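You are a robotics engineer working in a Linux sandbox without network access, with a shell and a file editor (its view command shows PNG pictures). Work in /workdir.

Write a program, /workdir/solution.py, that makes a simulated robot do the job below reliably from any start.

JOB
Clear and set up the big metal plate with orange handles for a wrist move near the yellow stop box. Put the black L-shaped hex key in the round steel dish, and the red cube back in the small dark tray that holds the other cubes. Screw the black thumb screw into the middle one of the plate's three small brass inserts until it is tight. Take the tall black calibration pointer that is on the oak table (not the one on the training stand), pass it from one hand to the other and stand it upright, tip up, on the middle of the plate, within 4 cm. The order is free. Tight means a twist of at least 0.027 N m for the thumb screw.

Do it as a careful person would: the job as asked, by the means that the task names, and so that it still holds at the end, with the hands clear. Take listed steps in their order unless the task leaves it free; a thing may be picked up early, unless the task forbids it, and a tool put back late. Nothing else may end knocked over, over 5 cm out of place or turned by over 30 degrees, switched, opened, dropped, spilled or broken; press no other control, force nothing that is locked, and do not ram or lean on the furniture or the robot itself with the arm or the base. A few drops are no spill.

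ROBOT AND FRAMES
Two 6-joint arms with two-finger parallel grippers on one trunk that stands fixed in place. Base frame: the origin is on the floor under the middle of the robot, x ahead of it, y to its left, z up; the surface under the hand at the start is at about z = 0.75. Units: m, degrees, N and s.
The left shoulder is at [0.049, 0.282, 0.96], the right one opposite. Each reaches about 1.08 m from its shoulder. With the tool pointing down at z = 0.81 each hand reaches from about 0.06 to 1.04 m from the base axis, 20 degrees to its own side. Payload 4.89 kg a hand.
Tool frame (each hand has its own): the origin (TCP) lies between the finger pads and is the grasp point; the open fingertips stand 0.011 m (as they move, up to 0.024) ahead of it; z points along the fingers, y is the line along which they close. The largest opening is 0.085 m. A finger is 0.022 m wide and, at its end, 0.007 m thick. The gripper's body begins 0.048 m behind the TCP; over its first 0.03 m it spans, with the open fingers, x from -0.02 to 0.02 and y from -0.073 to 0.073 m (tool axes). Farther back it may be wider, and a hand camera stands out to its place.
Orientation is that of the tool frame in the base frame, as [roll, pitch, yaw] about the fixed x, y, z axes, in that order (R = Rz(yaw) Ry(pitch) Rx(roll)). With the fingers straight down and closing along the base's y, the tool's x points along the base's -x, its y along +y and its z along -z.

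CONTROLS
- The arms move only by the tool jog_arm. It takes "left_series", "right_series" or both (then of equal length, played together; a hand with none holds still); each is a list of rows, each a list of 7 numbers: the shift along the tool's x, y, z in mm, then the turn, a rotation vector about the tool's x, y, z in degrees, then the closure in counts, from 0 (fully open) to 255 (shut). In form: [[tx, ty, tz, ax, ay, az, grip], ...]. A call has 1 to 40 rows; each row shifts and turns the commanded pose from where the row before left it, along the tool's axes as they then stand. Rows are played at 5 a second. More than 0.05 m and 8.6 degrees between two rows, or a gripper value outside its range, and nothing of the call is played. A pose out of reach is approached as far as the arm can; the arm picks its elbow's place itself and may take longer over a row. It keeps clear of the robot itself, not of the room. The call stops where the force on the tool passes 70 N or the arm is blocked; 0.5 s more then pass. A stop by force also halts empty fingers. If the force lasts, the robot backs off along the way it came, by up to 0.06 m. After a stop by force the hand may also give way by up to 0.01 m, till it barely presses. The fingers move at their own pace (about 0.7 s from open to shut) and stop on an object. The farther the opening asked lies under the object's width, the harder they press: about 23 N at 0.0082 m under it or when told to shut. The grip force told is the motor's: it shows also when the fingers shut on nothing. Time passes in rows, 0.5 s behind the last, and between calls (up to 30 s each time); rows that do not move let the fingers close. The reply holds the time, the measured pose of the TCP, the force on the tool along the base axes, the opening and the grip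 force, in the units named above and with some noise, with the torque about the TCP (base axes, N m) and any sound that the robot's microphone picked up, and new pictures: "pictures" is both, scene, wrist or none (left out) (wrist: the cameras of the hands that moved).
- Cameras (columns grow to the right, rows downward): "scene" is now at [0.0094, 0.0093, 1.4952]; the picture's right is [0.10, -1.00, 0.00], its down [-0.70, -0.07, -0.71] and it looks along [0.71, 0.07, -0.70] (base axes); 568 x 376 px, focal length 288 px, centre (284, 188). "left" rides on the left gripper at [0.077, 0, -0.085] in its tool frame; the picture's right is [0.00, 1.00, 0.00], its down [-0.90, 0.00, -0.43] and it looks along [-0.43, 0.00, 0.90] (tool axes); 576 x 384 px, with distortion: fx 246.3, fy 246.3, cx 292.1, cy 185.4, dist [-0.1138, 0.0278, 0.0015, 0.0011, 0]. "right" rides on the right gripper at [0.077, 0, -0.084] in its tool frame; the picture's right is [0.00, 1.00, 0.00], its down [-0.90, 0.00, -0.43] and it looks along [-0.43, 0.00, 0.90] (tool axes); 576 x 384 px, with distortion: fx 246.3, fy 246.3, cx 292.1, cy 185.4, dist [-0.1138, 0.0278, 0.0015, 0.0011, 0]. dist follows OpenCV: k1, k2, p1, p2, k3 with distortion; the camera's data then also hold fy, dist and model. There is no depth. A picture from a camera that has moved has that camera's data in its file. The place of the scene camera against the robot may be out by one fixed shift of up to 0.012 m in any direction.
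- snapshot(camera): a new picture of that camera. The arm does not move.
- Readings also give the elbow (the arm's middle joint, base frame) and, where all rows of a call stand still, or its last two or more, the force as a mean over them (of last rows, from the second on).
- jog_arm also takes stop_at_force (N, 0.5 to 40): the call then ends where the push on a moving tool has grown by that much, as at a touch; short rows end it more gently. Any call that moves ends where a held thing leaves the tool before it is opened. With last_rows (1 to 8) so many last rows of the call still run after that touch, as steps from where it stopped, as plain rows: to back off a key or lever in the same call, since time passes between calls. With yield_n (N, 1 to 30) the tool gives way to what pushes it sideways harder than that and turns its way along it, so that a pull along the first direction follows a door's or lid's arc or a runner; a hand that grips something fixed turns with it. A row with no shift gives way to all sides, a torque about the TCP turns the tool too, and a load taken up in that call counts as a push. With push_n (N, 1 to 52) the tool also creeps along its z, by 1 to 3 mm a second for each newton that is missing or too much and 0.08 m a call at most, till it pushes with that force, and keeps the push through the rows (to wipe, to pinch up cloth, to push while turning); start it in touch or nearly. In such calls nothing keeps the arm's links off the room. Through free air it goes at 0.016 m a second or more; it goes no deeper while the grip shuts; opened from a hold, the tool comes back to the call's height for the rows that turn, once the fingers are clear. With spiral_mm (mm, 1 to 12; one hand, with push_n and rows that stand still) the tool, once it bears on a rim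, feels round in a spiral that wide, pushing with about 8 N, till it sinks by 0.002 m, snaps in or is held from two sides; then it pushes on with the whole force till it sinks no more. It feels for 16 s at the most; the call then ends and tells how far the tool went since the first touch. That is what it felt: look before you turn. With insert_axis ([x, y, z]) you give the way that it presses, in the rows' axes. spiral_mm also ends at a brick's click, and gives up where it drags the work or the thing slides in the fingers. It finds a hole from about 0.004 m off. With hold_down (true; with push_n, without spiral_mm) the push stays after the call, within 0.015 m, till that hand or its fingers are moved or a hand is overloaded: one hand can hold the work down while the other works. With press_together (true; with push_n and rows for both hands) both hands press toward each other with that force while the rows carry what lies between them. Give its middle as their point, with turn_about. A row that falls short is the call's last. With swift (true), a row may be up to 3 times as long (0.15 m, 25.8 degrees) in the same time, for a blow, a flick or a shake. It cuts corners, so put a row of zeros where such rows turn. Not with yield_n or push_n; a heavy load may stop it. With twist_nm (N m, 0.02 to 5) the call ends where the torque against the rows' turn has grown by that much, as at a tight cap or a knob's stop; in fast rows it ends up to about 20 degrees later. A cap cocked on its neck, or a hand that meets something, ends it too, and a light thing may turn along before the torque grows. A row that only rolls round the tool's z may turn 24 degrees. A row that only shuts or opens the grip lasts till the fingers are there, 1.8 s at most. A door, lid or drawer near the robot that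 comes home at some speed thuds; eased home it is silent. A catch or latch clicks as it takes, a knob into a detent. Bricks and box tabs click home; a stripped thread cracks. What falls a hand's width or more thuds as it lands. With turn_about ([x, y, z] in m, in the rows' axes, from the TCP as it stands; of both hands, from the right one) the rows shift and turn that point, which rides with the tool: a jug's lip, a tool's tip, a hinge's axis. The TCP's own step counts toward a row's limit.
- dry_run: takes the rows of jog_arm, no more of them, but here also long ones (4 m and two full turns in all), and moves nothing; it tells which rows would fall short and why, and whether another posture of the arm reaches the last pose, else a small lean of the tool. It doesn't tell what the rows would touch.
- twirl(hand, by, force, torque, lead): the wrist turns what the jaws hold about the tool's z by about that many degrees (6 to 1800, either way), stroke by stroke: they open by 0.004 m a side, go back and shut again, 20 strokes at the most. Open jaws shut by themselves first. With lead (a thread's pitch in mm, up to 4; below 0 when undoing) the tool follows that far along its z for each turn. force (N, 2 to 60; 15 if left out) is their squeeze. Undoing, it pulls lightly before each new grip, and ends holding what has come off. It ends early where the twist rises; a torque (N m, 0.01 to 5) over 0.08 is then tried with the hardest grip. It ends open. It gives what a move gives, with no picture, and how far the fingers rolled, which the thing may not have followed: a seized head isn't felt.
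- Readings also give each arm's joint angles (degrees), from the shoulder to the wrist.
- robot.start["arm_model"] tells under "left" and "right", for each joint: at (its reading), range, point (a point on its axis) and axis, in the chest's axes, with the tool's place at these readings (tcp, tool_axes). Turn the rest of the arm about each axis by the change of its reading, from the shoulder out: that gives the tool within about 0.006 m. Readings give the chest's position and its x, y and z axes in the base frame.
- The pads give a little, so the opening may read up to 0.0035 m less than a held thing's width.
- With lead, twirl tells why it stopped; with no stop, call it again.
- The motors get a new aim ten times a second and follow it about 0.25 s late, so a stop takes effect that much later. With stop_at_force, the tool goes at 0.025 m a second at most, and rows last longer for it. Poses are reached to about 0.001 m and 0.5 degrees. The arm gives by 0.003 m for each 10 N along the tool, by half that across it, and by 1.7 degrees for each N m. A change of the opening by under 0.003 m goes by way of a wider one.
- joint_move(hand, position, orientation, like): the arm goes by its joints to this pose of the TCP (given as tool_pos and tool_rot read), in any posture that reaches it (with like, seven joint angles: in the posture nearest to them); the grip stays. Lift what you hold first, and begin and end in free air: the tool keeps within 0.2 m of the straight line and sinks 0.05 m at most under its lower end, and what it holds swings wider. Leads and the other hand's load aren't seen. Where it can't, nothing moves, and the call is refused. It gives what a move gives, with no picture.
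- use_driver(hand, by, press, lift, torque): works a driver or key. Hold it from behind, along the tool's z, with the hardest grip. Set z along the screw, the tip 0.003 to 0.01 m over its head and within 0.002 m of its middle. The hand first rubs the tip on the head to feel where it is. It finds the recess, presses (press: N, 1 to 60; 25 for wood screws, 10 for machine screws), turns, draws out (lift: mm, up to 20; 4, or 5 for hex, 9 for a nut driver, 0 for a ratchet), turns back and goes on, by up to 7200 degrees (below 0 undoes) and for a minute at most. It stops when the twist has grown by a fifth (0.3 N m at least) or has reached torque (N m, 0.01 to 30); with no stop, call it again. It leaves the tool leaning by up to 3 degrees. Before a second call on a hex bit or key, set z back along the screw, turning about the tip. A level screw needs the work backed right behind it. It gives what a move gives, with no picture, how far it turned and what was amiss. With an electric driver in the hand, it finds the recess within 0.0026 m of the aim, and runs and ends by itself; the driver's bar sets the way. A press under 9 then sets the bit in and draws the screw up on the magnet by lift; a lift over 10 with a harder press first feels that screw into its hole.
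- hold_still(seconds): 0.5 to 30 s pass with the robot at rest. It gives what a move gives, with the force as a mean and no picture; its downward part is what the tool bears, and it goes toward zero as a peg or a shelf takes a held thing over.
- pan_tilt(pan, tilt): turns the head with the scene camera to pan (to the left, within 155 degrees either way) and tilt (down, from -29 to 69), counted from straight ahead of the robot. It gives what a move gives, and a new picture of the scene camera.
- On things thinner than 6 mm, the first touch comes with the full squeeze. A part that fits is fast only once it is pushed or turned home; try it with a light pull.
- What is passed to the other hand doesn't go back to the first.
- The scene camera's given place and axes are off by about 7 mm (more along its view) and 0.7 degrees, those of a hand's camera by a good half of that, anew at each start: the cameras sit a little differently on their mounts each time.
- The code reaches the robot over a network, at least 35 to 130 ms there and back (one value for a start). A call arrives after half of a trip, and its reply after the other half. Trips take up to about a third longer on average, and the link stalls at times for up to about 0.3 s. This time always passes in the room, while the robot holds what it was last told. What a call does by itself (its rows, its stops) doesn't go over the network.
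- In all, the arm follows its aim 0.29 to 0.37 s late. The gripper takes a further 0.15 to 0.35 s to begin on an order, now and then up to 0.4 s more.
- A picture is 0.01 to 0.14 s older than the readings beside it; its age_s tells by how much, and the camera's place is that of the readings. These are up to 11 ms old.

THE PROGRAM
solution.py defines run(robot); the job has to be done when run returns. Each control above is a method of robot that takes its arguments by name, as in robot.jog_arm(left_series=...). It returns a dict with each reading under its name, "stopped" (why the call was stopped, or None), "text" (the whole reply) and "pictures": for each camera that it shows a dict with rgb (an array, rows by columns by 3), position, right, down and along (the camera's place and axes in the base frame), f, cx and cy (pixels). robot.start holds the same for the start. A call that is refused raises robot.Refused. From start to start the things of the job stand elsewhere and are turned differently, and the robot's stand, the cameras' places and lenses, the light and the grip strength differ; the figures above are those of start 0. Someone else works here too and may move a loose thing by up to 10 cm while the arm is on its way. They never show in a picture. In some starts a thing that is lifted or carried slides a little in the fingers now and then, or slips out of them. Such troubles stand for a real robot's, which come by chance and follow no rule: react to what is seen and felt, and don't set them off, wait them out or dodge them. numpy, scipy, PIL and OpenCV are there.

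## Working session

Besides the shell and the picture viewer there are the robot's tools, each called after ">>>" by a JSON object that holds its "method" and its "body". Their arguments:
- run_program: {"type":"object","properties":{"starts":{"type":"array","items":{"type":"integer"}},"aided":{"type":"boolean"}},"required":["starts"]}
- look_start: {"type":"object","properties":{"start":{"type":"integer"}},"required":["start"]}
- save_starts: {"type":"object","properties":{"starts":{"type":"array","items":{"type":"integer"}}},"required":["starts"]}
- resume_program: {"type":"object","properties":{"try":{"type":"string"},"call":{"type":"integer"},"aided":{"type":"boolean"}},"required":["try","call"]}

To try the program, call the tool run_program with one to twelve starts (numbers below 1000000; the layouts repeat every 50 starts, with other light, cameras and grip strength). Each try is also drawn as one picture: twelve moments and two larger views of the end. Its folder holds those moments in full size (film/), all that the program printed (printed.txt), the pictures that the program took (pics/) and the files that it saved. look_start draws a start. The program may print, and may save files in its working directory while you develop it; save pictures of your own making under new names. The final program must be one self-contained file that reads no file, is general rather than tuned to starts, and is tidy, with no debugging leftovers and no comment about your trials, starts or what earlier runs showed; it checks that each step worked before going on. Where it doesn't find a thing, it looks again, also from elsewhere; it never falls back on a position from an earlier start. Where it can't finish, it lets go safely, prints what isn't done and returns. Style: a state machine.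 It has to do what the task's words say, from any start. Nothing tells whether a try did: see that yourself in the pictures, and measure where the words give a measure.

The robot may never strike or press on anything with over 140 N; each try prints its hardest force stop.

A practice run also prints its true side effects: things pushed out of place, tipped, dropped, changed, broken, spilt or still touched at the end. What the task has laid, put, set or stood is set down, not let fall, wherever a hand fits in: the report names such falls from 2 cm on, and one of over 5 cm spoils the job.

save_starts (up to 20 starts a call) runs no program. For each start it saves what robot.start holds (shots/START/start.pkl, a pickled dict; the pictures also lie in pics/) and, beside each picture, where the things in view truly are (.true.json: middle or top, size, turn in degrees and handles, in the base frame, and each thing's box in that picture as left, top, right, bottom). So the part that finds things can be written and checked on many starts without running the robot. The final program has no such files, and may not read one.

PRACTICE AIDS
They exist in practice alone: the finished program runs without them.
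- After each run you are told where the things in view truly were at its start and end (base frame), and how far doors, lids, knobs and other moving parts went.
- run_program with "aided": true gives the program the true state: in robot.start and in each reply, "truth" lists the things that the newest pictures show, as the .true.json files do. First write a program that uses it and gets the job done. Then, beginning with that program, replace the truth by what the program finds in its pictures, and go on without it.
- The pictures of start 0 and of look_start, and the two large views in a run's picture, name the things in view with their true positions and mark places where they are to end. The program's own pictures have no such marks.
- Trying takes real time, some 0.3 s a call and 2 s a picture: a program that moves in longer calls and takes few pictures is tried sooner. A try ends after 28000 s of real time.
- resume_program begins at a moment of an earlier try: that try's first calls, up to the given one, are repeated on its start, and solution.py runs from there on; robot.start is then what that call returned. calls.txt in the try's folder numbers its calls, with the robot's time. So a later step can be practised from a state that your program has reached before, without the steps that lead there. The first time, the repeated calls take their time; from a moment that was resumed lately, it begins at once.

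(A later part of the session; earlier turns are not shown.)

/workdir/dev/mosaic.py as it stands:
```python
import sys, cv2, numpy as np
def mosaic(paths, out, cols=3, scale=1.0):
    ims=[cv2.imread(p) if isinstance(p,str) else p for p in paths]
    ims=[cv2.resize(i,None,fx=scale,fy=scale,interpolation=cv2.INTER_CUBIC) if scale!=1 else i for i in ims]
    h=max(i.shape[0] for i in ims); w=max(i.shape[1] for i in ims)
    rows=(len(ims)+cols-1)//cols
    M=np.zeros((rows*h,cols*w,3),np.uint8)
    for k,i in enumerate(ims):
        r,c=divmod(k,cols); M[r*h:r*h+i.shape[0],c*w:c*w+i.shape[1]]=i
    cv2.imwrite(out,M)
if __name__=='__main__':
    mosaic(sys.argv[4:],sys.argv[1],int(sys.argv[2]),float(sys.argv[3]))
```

>>> {"method": "run_program", "body": {"starts": [0,5,10,11,12,13,14,15], "aided": true}}

```text
start 0: the program ran to its end; ended at 136 s after 79 calls; force stops 0; side effects: thumb screw tipped; pointer was dropped, not set down; picture: runs/009_start0/film.png
truly, at the start (base frame, m): hex key middle [0.87, -0.13, 0.784], turned -90.0 degrees; parts dish top [0.511, -0.045, 0.764], turned -87.0 degrees; red practice cube middle [0.85, 0.04, 0.797], turned -90.0 degrees; cube tray top [0.562, 0.235, 0.752], turned -90.0 degrees; calibration pointer middle [0.381, -0.161, 0.818], turned -130.0 degrees; fixture plate middle [0.907, 0.04, 0.785], turned -90.0 degrees; yellow box stop release knob middle [0.735, 0.247, 0.874], turned to -0.0 degrees (shut 0.0, open 40.0); yellow stop box middle [0.735, 0.254, 0.823], turned -90.0 degrees; black practice cube middle [0.581, 0.235, 0.768], turned -89.0 degrees; yellow practice cube middle [0.581, 0.273, 0.768], turned -91.0 degrees; blue practice cube middle [0.543, 0.235, 0.768],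 turned -90.0 degrees; green practice cube middle [0.543, 0.197, 0.768], turned -88.0 degrees; cube tray middle [0.562, 0.235, 0.758], turned -90.0 degrees; thumb screw middle [0.45, 0.07, 0.764], turned -90.0 degrees; steel parts dish middle [0.511, -0.045, 0.771], turned -87.0 degrees
truly, at the end (base frame, m): hex key middle [0.87, -0.13, 0.784], turned -90.0 degrees; parts dish top [0.511, -0.045, 0.764], turned -87.0 degrees; red practice cube middle [0.85, 0.04, 0.797], turned -90.0 degrees; cube tray top [0.562, 0.235, 0.752], turned -90.0 degrees; middle threaded brass insert middle [0.729, -0.023, 0.778], turned -90.0 degrees; calibration pointer middle [0.784, -0.122, 0.85], turned -135.0 degrees; fixture plate middle [0.907, 0.04, 0.785], turned -90.0 degrees; turntable power switch middle [0.352, -0.8, 0.823], turned to 0.0 degrees (shut 0.0, open 60.0); turntable mode switch middle [0.352, -0.855, 0.823], turned to 0.0 degrees (shut 0.0, open 60.0)
truly, parts that move: yellow box stop release knob turns from 0 (shut) to 40 (open) degrees: -0 at the start, -0 to -0 on the way, -0 at the end; yellow box stop button slides from 0 (shut) to 5 (open) mm: -0 at the start, -0 to -0 on the way, -0 at the end; turntable power switch turns from 0 (shut) to 60 (open) degrees: 0 at the start, 0 to 0 on the way, 0 at the end; turntable mode switch turns from 0 (shut) to 60 (open) degrees: 0 at the start, 0 to 0 on the way, 0 at the end
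drop None
{'name': 'thumb screw', 'centre': [0.794, -0.068, 0.794], 'size': [0.024, 0.024, 0.029], 'yaw': 178.0, 'tilt': 92, 'foot_top_z': [0.779, 0.809]}
{'name': 'calibration pointer', 'centre': [0.784, -0.122, 0.85], 'size': [0.056, 0.056, 0.137], 'yaw': -135.0, 'tilt': 0, 'foot_top_z': [0.782, 0.919]}
{'name': 'thumb screw', 'centre': [1.043, 0.013, 0.794], 'size': [0.024, 0.024, 0.029], 'yaw': -5.0, 'tilt': 92, 'foot_top_z': [0.779, 0.81]}

start 5: the program ran to its end; ended at 109 s after 65 calls; force stops 0; side effects: pointer was dropped, not set down; picture: runs/009_start5/film.png
truly, at the start (base frame, m): hex key middle [0.92, -0.08, 0.784], turned -90.0 degrees; parts dish top [0.376, -0.129, 0.764], turned -46.0 degrees; red practice cube middle [0.9, 0.09, 0.797], turned -90.0 degrees; cube tray top [0.612, 0.285, 0.752], turned -90.0 degrees; calibration pointer middle [0.52, 0.188, 0.818], turned 87.0 degrees; fixture plate middle [0.957, 0.09, 0.785], turned -90.0 degrees; yellow box stop release knob middle [0.785, 0.297, 0.874], turned to -0.0 degrees (shut 0.0, open 40.0); blue practice cube middle [0.593, 0.285, 0.768], turned -90.0 degrees; steel parts dish middle [0.376, -0.129, 0.771], turned -46.0 degrees; green practice cube middle [0.593, 0.247, 0.768], turned -88.0 degrees; black practice cube middle [0.631, 0.285, 0.768], turned -89.0 degrees; yellow practice cube middle [0.631, 0.323, 0.768], turned -91.0 degrees; yellow stop box middle [0.785, 0.304, 0.823], turned -90.0 degrees; cube tray middle [0.612, 0.285, 0.758], turned -90.0 degrees; thumb screw middle [0.5, 0.12, 0.764], turned -90.0 degrees
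truly, at the end (base frame, m): parts dish top [0.376, -0.129, 0.764], turned -46.0 degrees; red practice cube middle [0.9, 0.09, 0.797], turned -90.0 degrees; cube tray top [0.612, 0.285, 0.752], turned -90.0 degrees; calibration pointer middle [0.798, -0.107, 0.85], turned 85.0 degrees; fixture plate middle [0.957, 0.09, 0.785], turned -90.0 degrees; turntable power switch middle [0.402, -0.75, 0.823], turned to 0.0 degrees (shut 0.0, open 60.0); turntable mode switch middle [0.402, -0.805, 0.823], turned to 0.0 degrees (shut 0.0, open 60.0); turntable speed switch middle [0.402, -0.86, 0.823], turned to 0.0 degrees (shut 0.0, open 60.0)
truly, parts that move: yellow box stop release knob turns from 0 (shut) to 40 (open) degrees: -0 at the start, -0 to -0 on the way, -0 at the end; turntable mode switch turns from 0 (shut) to 60 (open) degrees: 0 at the start, 0 to 0 on the way, 0 at the end; yellow box stop button slides from 0 (shut) to 5 (open) mm: -0 at the start, -0 to -0 on the way, -0 at the end; turntable power switch turns from 0 (shut) to 60 (open) degrees: 0 at the start, 0 to 0 on the way, 0 at the end; turntable speed switch turns from 0 (shut) to 60 (open) degrees: 0 at the start, 0 to 0 on the way, 0 at the end
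{'name': 'calibration pointer', 'centre': [0.798, -0.107, 0.85], 'size': [0.056, 0.056, 0.137], 'yaw': 85.0, 'tilt': 0, 'foot_top_z': [0.782, 0.919]}
{'name': 'thumb screw', 'centre': [0.5, 0.12, 0.764], 'size': [0.024, 0.024, 0.029], 'yaw': -90.0, 'tilt': 0, 'foot_top_z': [0.75, 0.779]}

start 10: the program ran to its end; ended at 107 s after 65 calls; force stops 0; side effects: none; picture: runs/009_start10/film.png
truly, at the start (base frame, m): hex key middle [0.87, -0.08, 0.784], turned -90.0 degrees; parts dish top [0.355, -0.243, 0.764], turned 105.0 degrees; red practice cube middle [0.85, 0.09, 0.797], turned -90.0 degrees; cube tray top [0.562, 0.285, 0.752], turned -90.0 degrees; calibration pointer middle [0.352, 0.105, 0.818], turned 13.0 degrees; fixture plate middle [0.907, 0.09, 0.785], turned -90.0 degrees; yellow box stop release knob middle [0.735, 0.297, 0.874], turned to -0.0 degrees (shut 0.0, open 40.0); yellow box stop button middle [0.735, 0.297, 0.862], slid to -0.0 (shut 0.0, open 0.005); yellow stop box middle [0.735, 0.304, 0.823], turned -90.0 degrees; steel parts dish middle [0.355, -0.243, 0.771], turned 105.0 degrees; yellow practice cube middle [0.581, 0.323, 0.768], turned -91.0 degrees; black practice cube middle [0.581, 0.285, 0.768], turned -89.0 degrees; blue practice cube middle [0.543, 0.285, 0.768], turned -90.0 degrees; green practice cube middle [0.543, 0.247, 0.768], turned -88.0 degrees; cube tray middle [0.562, 0.285, 0.758], turned -90.0 degrees; thumb screw middle [0.45, 0.12, 0.764], turned -90.0 degrees
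truly, at the end (base frame, m): hex key middle [0.87, -0.08, 0.784], turned -90.0 degrees; parts dish top [0.355, -0.243, 0.764], turned 105.0 degrees; red practice cube middle [0.85, 0.09, 0.797], turned -90.0 degrees; cube tray top [0.562, 0.285, 0.752], turned -90.0 degrees; calibration pointer middle [0.353, 0.105, 0.818], turned 14.0 degrees; fixture plate middle [0.907, 0.09, 0.785], turned -90.0 degrees; turntable power switch middle [0.352, -0.75, 0.823], turned to 0.0 degrees (shut 0.0, open 60.0); turntable mode switch middle [0.352, -0.805, 0.823], turned to 0.0 degrees (shut 0.0, open 60.0); yellow practice cube middle [0.581, 0.323, 0.768], turned -91.0 degrees; steel parts dish middle [0.355, -0.243, 0.771], turned 105.0 degrees; blue practice cube middle [0.543, 0.285, 0.768], turned -90.0 degrees; turntable speed switch middle [0.352, -0.86, 0.823], turned to 0.0 degrees (shut 0.0, open 60.0)
truly, parts that move: yellow box stop release knob turns from 0 (shut) to 40 (open) degrees: -0 at the start, -0 to -0 on the way, -0 at the end; yellow box stop button slides from 0 (shut) to 5 (open) mm: -0 at the start, -0 to -0 on the way, -0 at the end; turntable power switch turns from 0 (shut) to 60 (open) degrees: 0 at the start, 0 to 0 on the way, 0 at the end; turntable mode switch turns from 0 (shut) to 60 (open) degrees: 0 at the start, 0 to 0 on the way, 0 at the end; turntable speed switch turns from 0 (shut) to 60 (open) degrees: 0 at the start, 0 to 0 on the way, 0 at the end
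STOP stopped in row 5 (right hand): the held thing left the tool; the commanded pose is now the
{'name': 'calibration pointer', 'centre': [0.353, 0.105, 0.818], 'size': [0.056, 0.056, 0.137], 'yaw': 14.0, 'tilt': 0, 'foot_top_z': [0.75, 0.887]}
{'name': 'thumb screw', 'centre': [0.45, 0.12, 0.764], 'size': [0.024, 0.024, 0.029], 'yaw': -90.0, 'tilt': 0, 'foot_top_z': [0.75, 0.779]}

start 11: the program ran to its end; ended at 130 s after 79 calls; force stops 0; side effects: pointer tipped; thumb screw tipped; pointer was dropped, not set down; picture: runs/009_start11/film.png
truly, at the start (base frame, m): hex key middle [0.82, -0.13, 0.784], turned -90.0 degrees; parts dish top [0.412, -0.461, 0.764], turned 109.0 degrees; red practice cube middle [0.8, 0.04, 0.797], turned -90.0 degrees; cube tray top [0.512, 0.235, 0.752], turned -90.0 degrees; calibration pointer middle [0.468, -0.028, 0.818], turned -18.0 degrees; fixture plate middle [0.857, 0.04, 0.785], turned -90.0 degrees; yellow box stop release knob middle [0.685, 0.247, 0.874], turned to -0.0 degrees (shut 0.0, open 40.0); yellow stop box middle [0.685, 0.254, 0.823], turned -90.0 degrees; black practice cube middle [0.531, 0.235, 0.768], turned -89.0 degrees; yellow practice cube middle [0.531, 0.273, 0.768], turned -91.0 degrees; blue practice cube middle [0.493, 0.235, 0.768], turned -90.0 degrees; green practice cube middle [0.493, 0.197, 0.768], turned -88.0 degrees; cube tray middle [0.512, 0.235, 0.758], turned -90.0 degrees; thumb screw middle [0.4, 0.07, 0.764], turned -90.0 degrees
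truly, at the end (base frame, m): hex key middle [0.82, -0.13, 0.784], turned -90.0 degrees; parts dish top [0.412, -0.461, 0.764], turned 109.0 degrees; red practice cube middle [0.8, 0.04, 0.797], turned -90.0 degrees; cube tray top [0.512, 0.235, 0.752], turned -90.0 degrees; calibration pointer middle [0.757, -0.042, 0.799], turned -18.0 degrees; fixture plate middle [0.857, 0.04, 0.785], turned -90.0 degrees; steel parts dish middle [0.412, -0.461, 0.771], turned 109.0 degrees; turntable power switch middle [0.302, -0.8, 0.823], turned to 0.0 degrees (shut 0.0, open 60.0); yellow practice cube middle [0.531, 0.273, 0.768], turned -91.0 degrees; turntable mode switch middle [0.302, -0.855, 0.823], turned to 0.0 degrees (shut 0.0, open 60.0)
truly, parts that move: yellow box stop release knob turns from 0 (shut) to 40 (open) degrees: -0 at the start, -0 to -0 on the way, -0 at the end; turntable power switch turns from 0 (shut) to 60 (open) degrees: 0 at the start, 0 to 0 on the way, 0 at the end; turntable mode switch turns from 0 (shut) to 60 (open) degrees: 0 at the start, 0 to 0 on the way, 0 at the end; yellow box stop button slides from 0 (shut) to 5 (open) mm: -0 at the start, -0 to -0 on the way, -0 at the end
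drop None
{'name': 'thumb screw', 'centre': [0.738, 0.145, 0.796], 'size': [0.024, 0.024, 0.029], 'yaw': 91.0, 'tilt': 180, 'foot_top_z': [0.782, 0.811]}
{'name': 'calibration pointer', 'centre': [0.757, -0.042, 0.799], 'size': [0.056, 0.056, 0.137], 'yaw': -18.0, 'tilt': 100, 'foot_top_z': [0.759, 0.839]}
{'name': 'thumb screw', 'centre': [0.738, 0.145, 0.796], 'size': [0.024, 0.024, 0.029], 'yaw': 91.0, 'tilt': 180, 'foot_top_z': [0.782, 0.811]}

start 12: the program ran to its end; ended at 107 s after 65 calls; force stops 0; side effects: pointer was dropped, not set down; picture: runs/009_start12/film.png
truly, at the start (base frame, m): hex key middle [0.92, -0.13, 0.784], turned -90.0 degrees; parts dish top [0.48, -0.365, 0.764], turned 31.0 degrees; red practice cube middle [0.9, 0.04, 0.797], turned -90.0 degrees; cube tray top [0.612, 0.235, 0.752], turned -90.0 degrees; calibration pointer middle [0.445, 0.009, 0.818], turned -69.0 degrees; fixture plate middle [0.957, 0.04, 0.785], turned -90.0 degrees; yellow box stop release knob middle [0.785, 0.246, 0.874], turned to -0.0 degrees (shut 0.0, open 40.0); yellow stop box middle [0.785, 0.254, 0.823], turned -90.0 degrees; yellow practice cube middle [0.631, 0.273, 0.768], turned -91.0 degrees; black practice cube middle [0.631, 0.235, 0.768], turned -89.0 degrees; blue practice cube middle [0.593, 0.235, 0.768], turned -90.0 degrees; green practice cube middle [0.593, 0.197, 0.768], turned -88.0 degrees; cube tray middle [0.612, 0.235, 0.758], turned -90.0 degrees; steel parts dish middle [0.48, -0.365, 0.771], turned 31.0 degrees; thumb screw middle [0.5, 0.07, 0.764], turned -90.0 degrees
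truly, at the end (base frame, m): hex key middle [0.92, -0.13, 0.784], turned -90.0 degrees; parts dish top [0.48, -0.365, 0.764], turned 31.0 degrees; red practice cube middle [0.9, 0.04, 0.797], turned -90.0 degrees; cube tray top [0.612, 0.235, 0.752], turned -90.0 degrees; calibration pointer middle [0.809, -0.166, 0.85], turned -78.0 degrees; fixture plate middle [0.957, 0.04, 0.785], turned -90.0 degrees; steel parts dish middle [0.48, -0.365, 0.771], turned 31.0 degrees; turntable power switch middle [0.402, -0.8, 0.823], turned to 0.0 degrees (shut 0.0, open 60.0); turntable mode switch middle [0.402, -0.855, 0.823], turned to 0.0 degrees (shut 0.0, open 60.0)
truly, parts that move: yellow box stop release knob turns from 0 (shut) to 40 (open) degrees: -0 at the start, -0 to -0 on the way, -0 at the end; turntable power switch turns from 0 (shut) to 60 (open) degrees: 0 at the start, 0 to 0 on the way, 0 at the end; turntable mode switch turns from 0 (shut) to 60 (open) degrees: 0 at the start, 0 to 0 on the way, 0 at the end; yellow box stop button slides from 0 (shut) to 5 (open) mm: -0 at the start, -0 to -0 on the way, -0 at the end
{'name': 'calibration pointer', 'centre': [0.809, -0.166, 0.85], 'size': [0.056, 0.056, 0.137], 'yaw': -78.0, 'tilt': 0, 'foot_top_z': [0.782, 0.919]}
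{'name': 'thumb screw', 'centre': [0.5, 0.07, 0.764], 'size': [0.024, 0.024, 0.029], 'yaw': -90.0, 'tilt': 0, 'foot_top_z': [0.75, 0.779]}

start 13: the program ran to its end; ended at 104 s after 65 calls; force stops 0; side effects: pointer tipped; pointer was dropped, not set down; picture: runs/009_start13/film.png
truly, at the start (base frame, m): hex key middle [0.87, -0.08, 0.784], turned -90.0 degrees; parts dish top [0.488, -0.272, 0.764], turned 148.0 degrees; red practice cube middle [0.85, 0.09, 0.797], turned -90.0 degrees; cube tray top [0.562, 0.285, 0.752], turned -90.0 degrees; calibration pointer middle [0.416, 0.05, 0.818], turned -23.0 degrees; fixture plate middle [0.907, 0.09, 0.785], turned -90.0 degrees; yellow box stop release knob middle [0.735, 0.297, 0.874], turned to -0.0 degrees (shut 0.0, open 40.0); yellow practice cube middle [0.581, 0.323, 0.768], turned -91.0 degrees; blue practice cube middle [0.543, 0.285, 0.768], turned -90.0 degrees; black practice cube middle [0.581, 0.285, 0.768], turned -89.0 degrees; green practice cube middle [0.543, 0.247, 0.768], turned -88.0 degrees; yellow stop box middle [0.735, 0.304, 0.823], turned -90.0 degrees; cube tray middle [0.562, 0.285, 0.758], turned -90.0 degrees; steel parts dish middle [0.488, -0.272, 0.771], turned 148.0 degrees; thumb screw middle [0.45, 0.12, 0.764], turned -90.0 degrees
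truly, at the end (base frame, m): parts dish top [0.488, -0.272, 0.764], turned 148.0 degrees; red practice cube middle [0.85, 0.09, 0.797], turned -90.0 degrees; cube tray top [0.562, 0.285, 0.752], turned -90.0 degrees; calibration pointer middle [0.746, -0.202, 0.799], turned -12.0 degrees; fixture plate middle [0.907, 0.09, 0.785], turned -90.0 degrees; turntable power switch middle [0.352, -0.75, 0.823], turned to 0.0 degrees (shut 0.0, open 60.0); turntable mode switch middle [0.352, -0.805, 0.823], turned to 0.0 degrees (shut 0.0, open 60.0); steel parts dish middle [0.488, -0.272, 0.771], turned 148.0 degrees; yellow practice cube middle [0.581, 0.323, 0.768], turned -91.0 degrees; blue practice cube middle [0.543, 0.285, 0.768], turned -90.0 degrees; turntable speed switch middle [0.352, -0.86, 0.823], turned to 0.0 degrees (shut 0.0, open 60.0)
truly, parts that move: yellow box stop release knob turns from 0 (shut) to 40 (open) degrees: -0 at the start, -0 to -0 on the way, -0 at the end; turntable power switch turns from 0 (shut) to 60 (open) degrees: 0 at the start, 0 to 0 on the way, 0 at the end; yellow box stop button slides from 0 (shut) to 5 (open) mm: -0 at the start, -0 to -0 on the way, -0 at the end; turntable mode switch turns from 0 (shut) to 60 (open) degrees: 0 at the start, 0 to 0 on the way, 0 at the end; turntable speed switch turns from 0 (shut) to 60 (open) degrees: 0 at the start, 0 to 0 on the way, 0 at the end
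{'name': 'calibration pointer', 'centre': [0.746, -0.202, 0.799], 'size': [0.056, 0.056, 0.137], 'yaw': -12.0, 'tilt': 100, 'foot_top_z': [0.759, 0.839]}
{'name': 'thumb screw', 'centre': [0.45, 0.12, 0.764], 'size': [0.024, 0.024, 0.029], 'yaw': -90.0, 'tilt': 0, 'foot_top_z': [0.75, 0.779]}

start 14: the program ran to its end; ended at 108 s after 65 calls; force stops 0; side effects: pointer was dropped, not set down; picture: runs/009_start14/film.png
truly, at the start (base frame, m): hex key middle [0.87, -0.08, 0.784], turned -90.0 degrees; parts dish top [0.37, -0.184, 0.764], turned -38.0 degrees; red practice cube middle [0.85, 0.09, 0.797], turned -90.0 degrees; cube tray top [0.562, 0.285, 0.752], turned -90.0 degrees; calibration pointer middle [0.372, 0.085, 0.818], turned 55.0 degrees; fixture plate middle [0.907, 0.09, 0.785], turned -90.0 degrees; yellow box stop release knob middle [0.735, 0.297, 0.874], turned to -0.0 degrees (shut 0.0, open 40.0); yellow stop box middle [0.735, 0.304, 0.823], turned -90.0 degrees; yellow practice cube middle [0.581, 0.323, 0.768], turned -91.0 degrees; black practice cube middle [0.581, 0.285, 0.768], turned -89.0 degrees; blue practice cube middle [0.543, 0.285, 0.768], turned -90.0 degrees; cube tray middle [0.562, 0.285, 0.758], turned -90.0 degrees; steel parts dish middle [0.37, -0.184, 0.771], turned -38.0 degrees; green practice cube middle [0.543, 0.247, 0.768], turned -88.0 degrees; thumb screw middle [0.45, 0.12, 0.764], turned -90.0 degrees
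truly, at the end (base frame, m): parts dish top [0.37, -0.184, 0.764], turned -38.0 degrees; red practice cube middle [0.85, 0.09, 0.797], turned -90.0 degrees; cube tray top [0.562, 0.285, 0.752], turned -90.0 degrees; calibration pointer middle [0.775, -0.096, 0.85], turned 56.0 degrees; fixture plate middle [0.907, 0.09, 0.785], turned -90.0 degrees; turntable power switch middle [0.352, -0.75, 0.823], turned to 0.0 degrees (shut 0.0, open 60.0); turntable mode switch middle [0.352, -0.805, 0.823], turned to 0.0 degrees (shut 0.0, open 60.0); yellow practice cube middle [0.581, 0.323, 0.768], turned -91.0 degrees; turntable speed switch middle [0.352, -0.86, 0.823], turned to 0.0 degrees (shut 0.0, open 60.0); blue practice cube middle [0.543, 0.285, 0.768], turned -90.0 degrees
truly, parts that move: yellow box stop release knob turns from 0 (shut) to 40 (open) degrees: -0 at the start, -0 to -0 on the way, -0 at the end; turntable power switch turns from 0 (shut) to 60 (open) degrees: 0 at the start, 0 to 0 on the way, 0 at the end; turntable mode switch turns from 0 (shut) to 60 (open) degrees: 0 at the start, 0 to 0 on the way, 0 at the end; turntable speed switch turns from 0 (shut) to 60 (open) degrees: 0 at the start, 0 to 0 on the way, 0 at the end; yellow box stop button slides from 0 (shut) to 5 (open) mm: -0 at the start, -0 to -0 on the way, -0 at the end
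{'name': 'calibration pointer', 'centre': [0.775, -0.096, 0.85], 'size': [0.056, 0.056, 0.137], 'yaw': 56.0, 'tilt': 0, 'foot_top_z': [0.782, 0.919]}
{'name': 'thumb screw', 'centre': [0.45, 0.12, 0.764], 'size': [0.024, 0.024, 0.029], 'yaw': -90.0, 'tilt': 0, 'foot_top_z': [0.75, 0.779]}

start 15: the program ran to its end; ended at 123 s after 79 calls; force stops 0; side effects: thumb screw tipped; pointer was dropped, not set down; picture: runs/009_start15/film.png
truly, at the start (base frame, m): hex key middle [0.87, -0.18, 0.784], turned -90.0 degrees; parts dish top [0.342, -0.33, 0.764], turned 152.0 degrees; red practice cube middle [0.85, -0.01, 0.797], turned -90.0 degrees; cube tray top [0.562, 0.185, 0.752], turned -90.0 degrees; calibration pointer middle [0.351, -0.157, 0.818], turned 119.0 degrees; fixture plate middle [0.907, -0.01, 0.785], turned -90.0 degrees; yellow box stop release knob middle [0.735, 0.197, 0.874], turned to -0.0 degrees (shut 0.0, open 40.0); green practice cube middle [0.543, 0.147, 0.768], turned -88.0 degrees; blue practice cube middle [0.543, 0.185, 0.768], turned -90.0 degrees; black practice cube middle [0.581, 0.185, 0.768], turned -89.0 degrees; yellow practice cube middle [0.581, 0.223, 0.768], turned -91.0 degrees; cube tray middle [0.562, 0.185, 0.758], turned -90.0 degrees; yellow stop box middle [0.735, 0.204, 0.823], turned -90.0 degrees; thumb screw middle [0.45, 0.02, 0.764], turned -90.0 degrees; steel parts dish middle [0.342, -0.33, 0.771], turned 152.0 degrees
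truly, at the end (base frame, m): hex key middle [0.87, -0.18, 0.784], turned -90.0 degrees; parts dish top [0.342, -0.33, 0.764], turned 152.0 degrees; red practice cube middle [0.85, -0.01, 0.797], turned -90.0 degrees; cube tray top [0.562, 0.185, 0.752], turned -90.0 degrees; middle threaded brass insert middle [0.729, -0.073, 0.778], turned -90.0 degrees; calibration pointer middle [0.775, -0.185, 0.85], turned 108.0 degrees; fixture plate middle [0.907, -0.01, 0.785], turned -90.0 degrees; steel parts dish middle [0.342, -0.33, 0.771], turned 152.0 degrees; turntable power switch middle [0.352, -0.85, 0.823], turned to 0.0 degrees (shut 0.0, open 60.0)
truly, parts that move: yellow box stop release knob turns from 0 (shut) to 40 (open) degrees: -0 at the start, -0 to -0 on the way, -0 at the end; yellow box stop button slides from 0 (shut) to 5 (open) mm: -0 at the start, -0 to -0 on the way, -0 at the end; turntable power switch turns from 0 (shut) to 60 (open) degrees: 0 at the start, 0 to 0 on the way, 0 at the end
drop None
{'name': 'thumb screw', 'centre': [0.788, -0.083, 0.796], 'size': [0.024, 0.024, 0.029], 'yaw': 93.0, 'tilt': 180, 'foot_top_z': [0.782, 0.811]}
{'name': 'calibration pointer', 'centre': [0.775, -0.185, 0.85], 'size': [0.056, 0.056, 0.137], 'yaw': 108.0, 'tilt': 0, 'foot_top_z': [0.782, 0.919]}
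{'name': 'thumb screw', 'centre': [0.788, -0.083, 0.796], 'size': [0.024, 0.024, 0.029], 'yaw': 93.0, 'tilt': 180, 'foot_top_z': [0.782, 0.811]}
```

```bash
cd /workdir/dev; sed -n '52,62p' ../runs/009_start10/calls.txt | cut -c1-220; python3 - <<'E'
import pickle,numpy as np,cv2
from mosaic import mosaic
ims=[]
for run,idx in [('009_start10',[1,2,3,4,5,6,7,8]),('009_start10',[19,20]),('009_start0',[18,19]),('009_start11',[18,19,24])]:
    L=pickle.load(open(f'../runs/{run}/log.pkl','rb'))
    for i in idx:
        im=L[i][2]['rgb'][...,::-1].copy(); cv2.putText(im,f'{run[4:]} {i} {L[i][0]}',(5,15),0,0.5,(0,255,0),1); ims.append(im)
        if 'ptr' in L[i][0]: st=L[i][3]; print(run,L[i][0],st['right_gripper_width'],st['right_finger_force'],st['right_force'],st['right_tool_pos'],[(t['centre'],t['tilt']) for t in st['truth'] if t['name']=='calibration pointer'])
mosaic(ims,'m.png',3)
E
```

```text
52 88.9 s jog_arm
53 89.0 s snapshot
54 90.4 s jog_arm
55 92.3 s jog_arm
56 92.4 s snapshot
57 94.1 s jog_arm
58 96.1 s jog_arm
59 97.6 s jog_arm
60 100.1 s hold_still
61 102.4 s jog_arm
62 102.5 s snapshot
009_start10 ptr at 0.0455 0.1 [0.1, 0.2, 0.7] [0.3533, 0.1047, 0.8558] [([0.352, 0.105, 0.818], 0)]
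009_start10 ptr held 0.0 27.8 [0.1, 0.0, 0.4] [0.3524, 0.105, 0.9499] [([0.353, 0.105, 0.818], 0)]
009_start11 ptr 0.0524 0.1 [-0.7, 0.0, 0.2] [0.6559, -0.1087, 1.0635] [([0.757, -0.042, 0.799], 100)]
```

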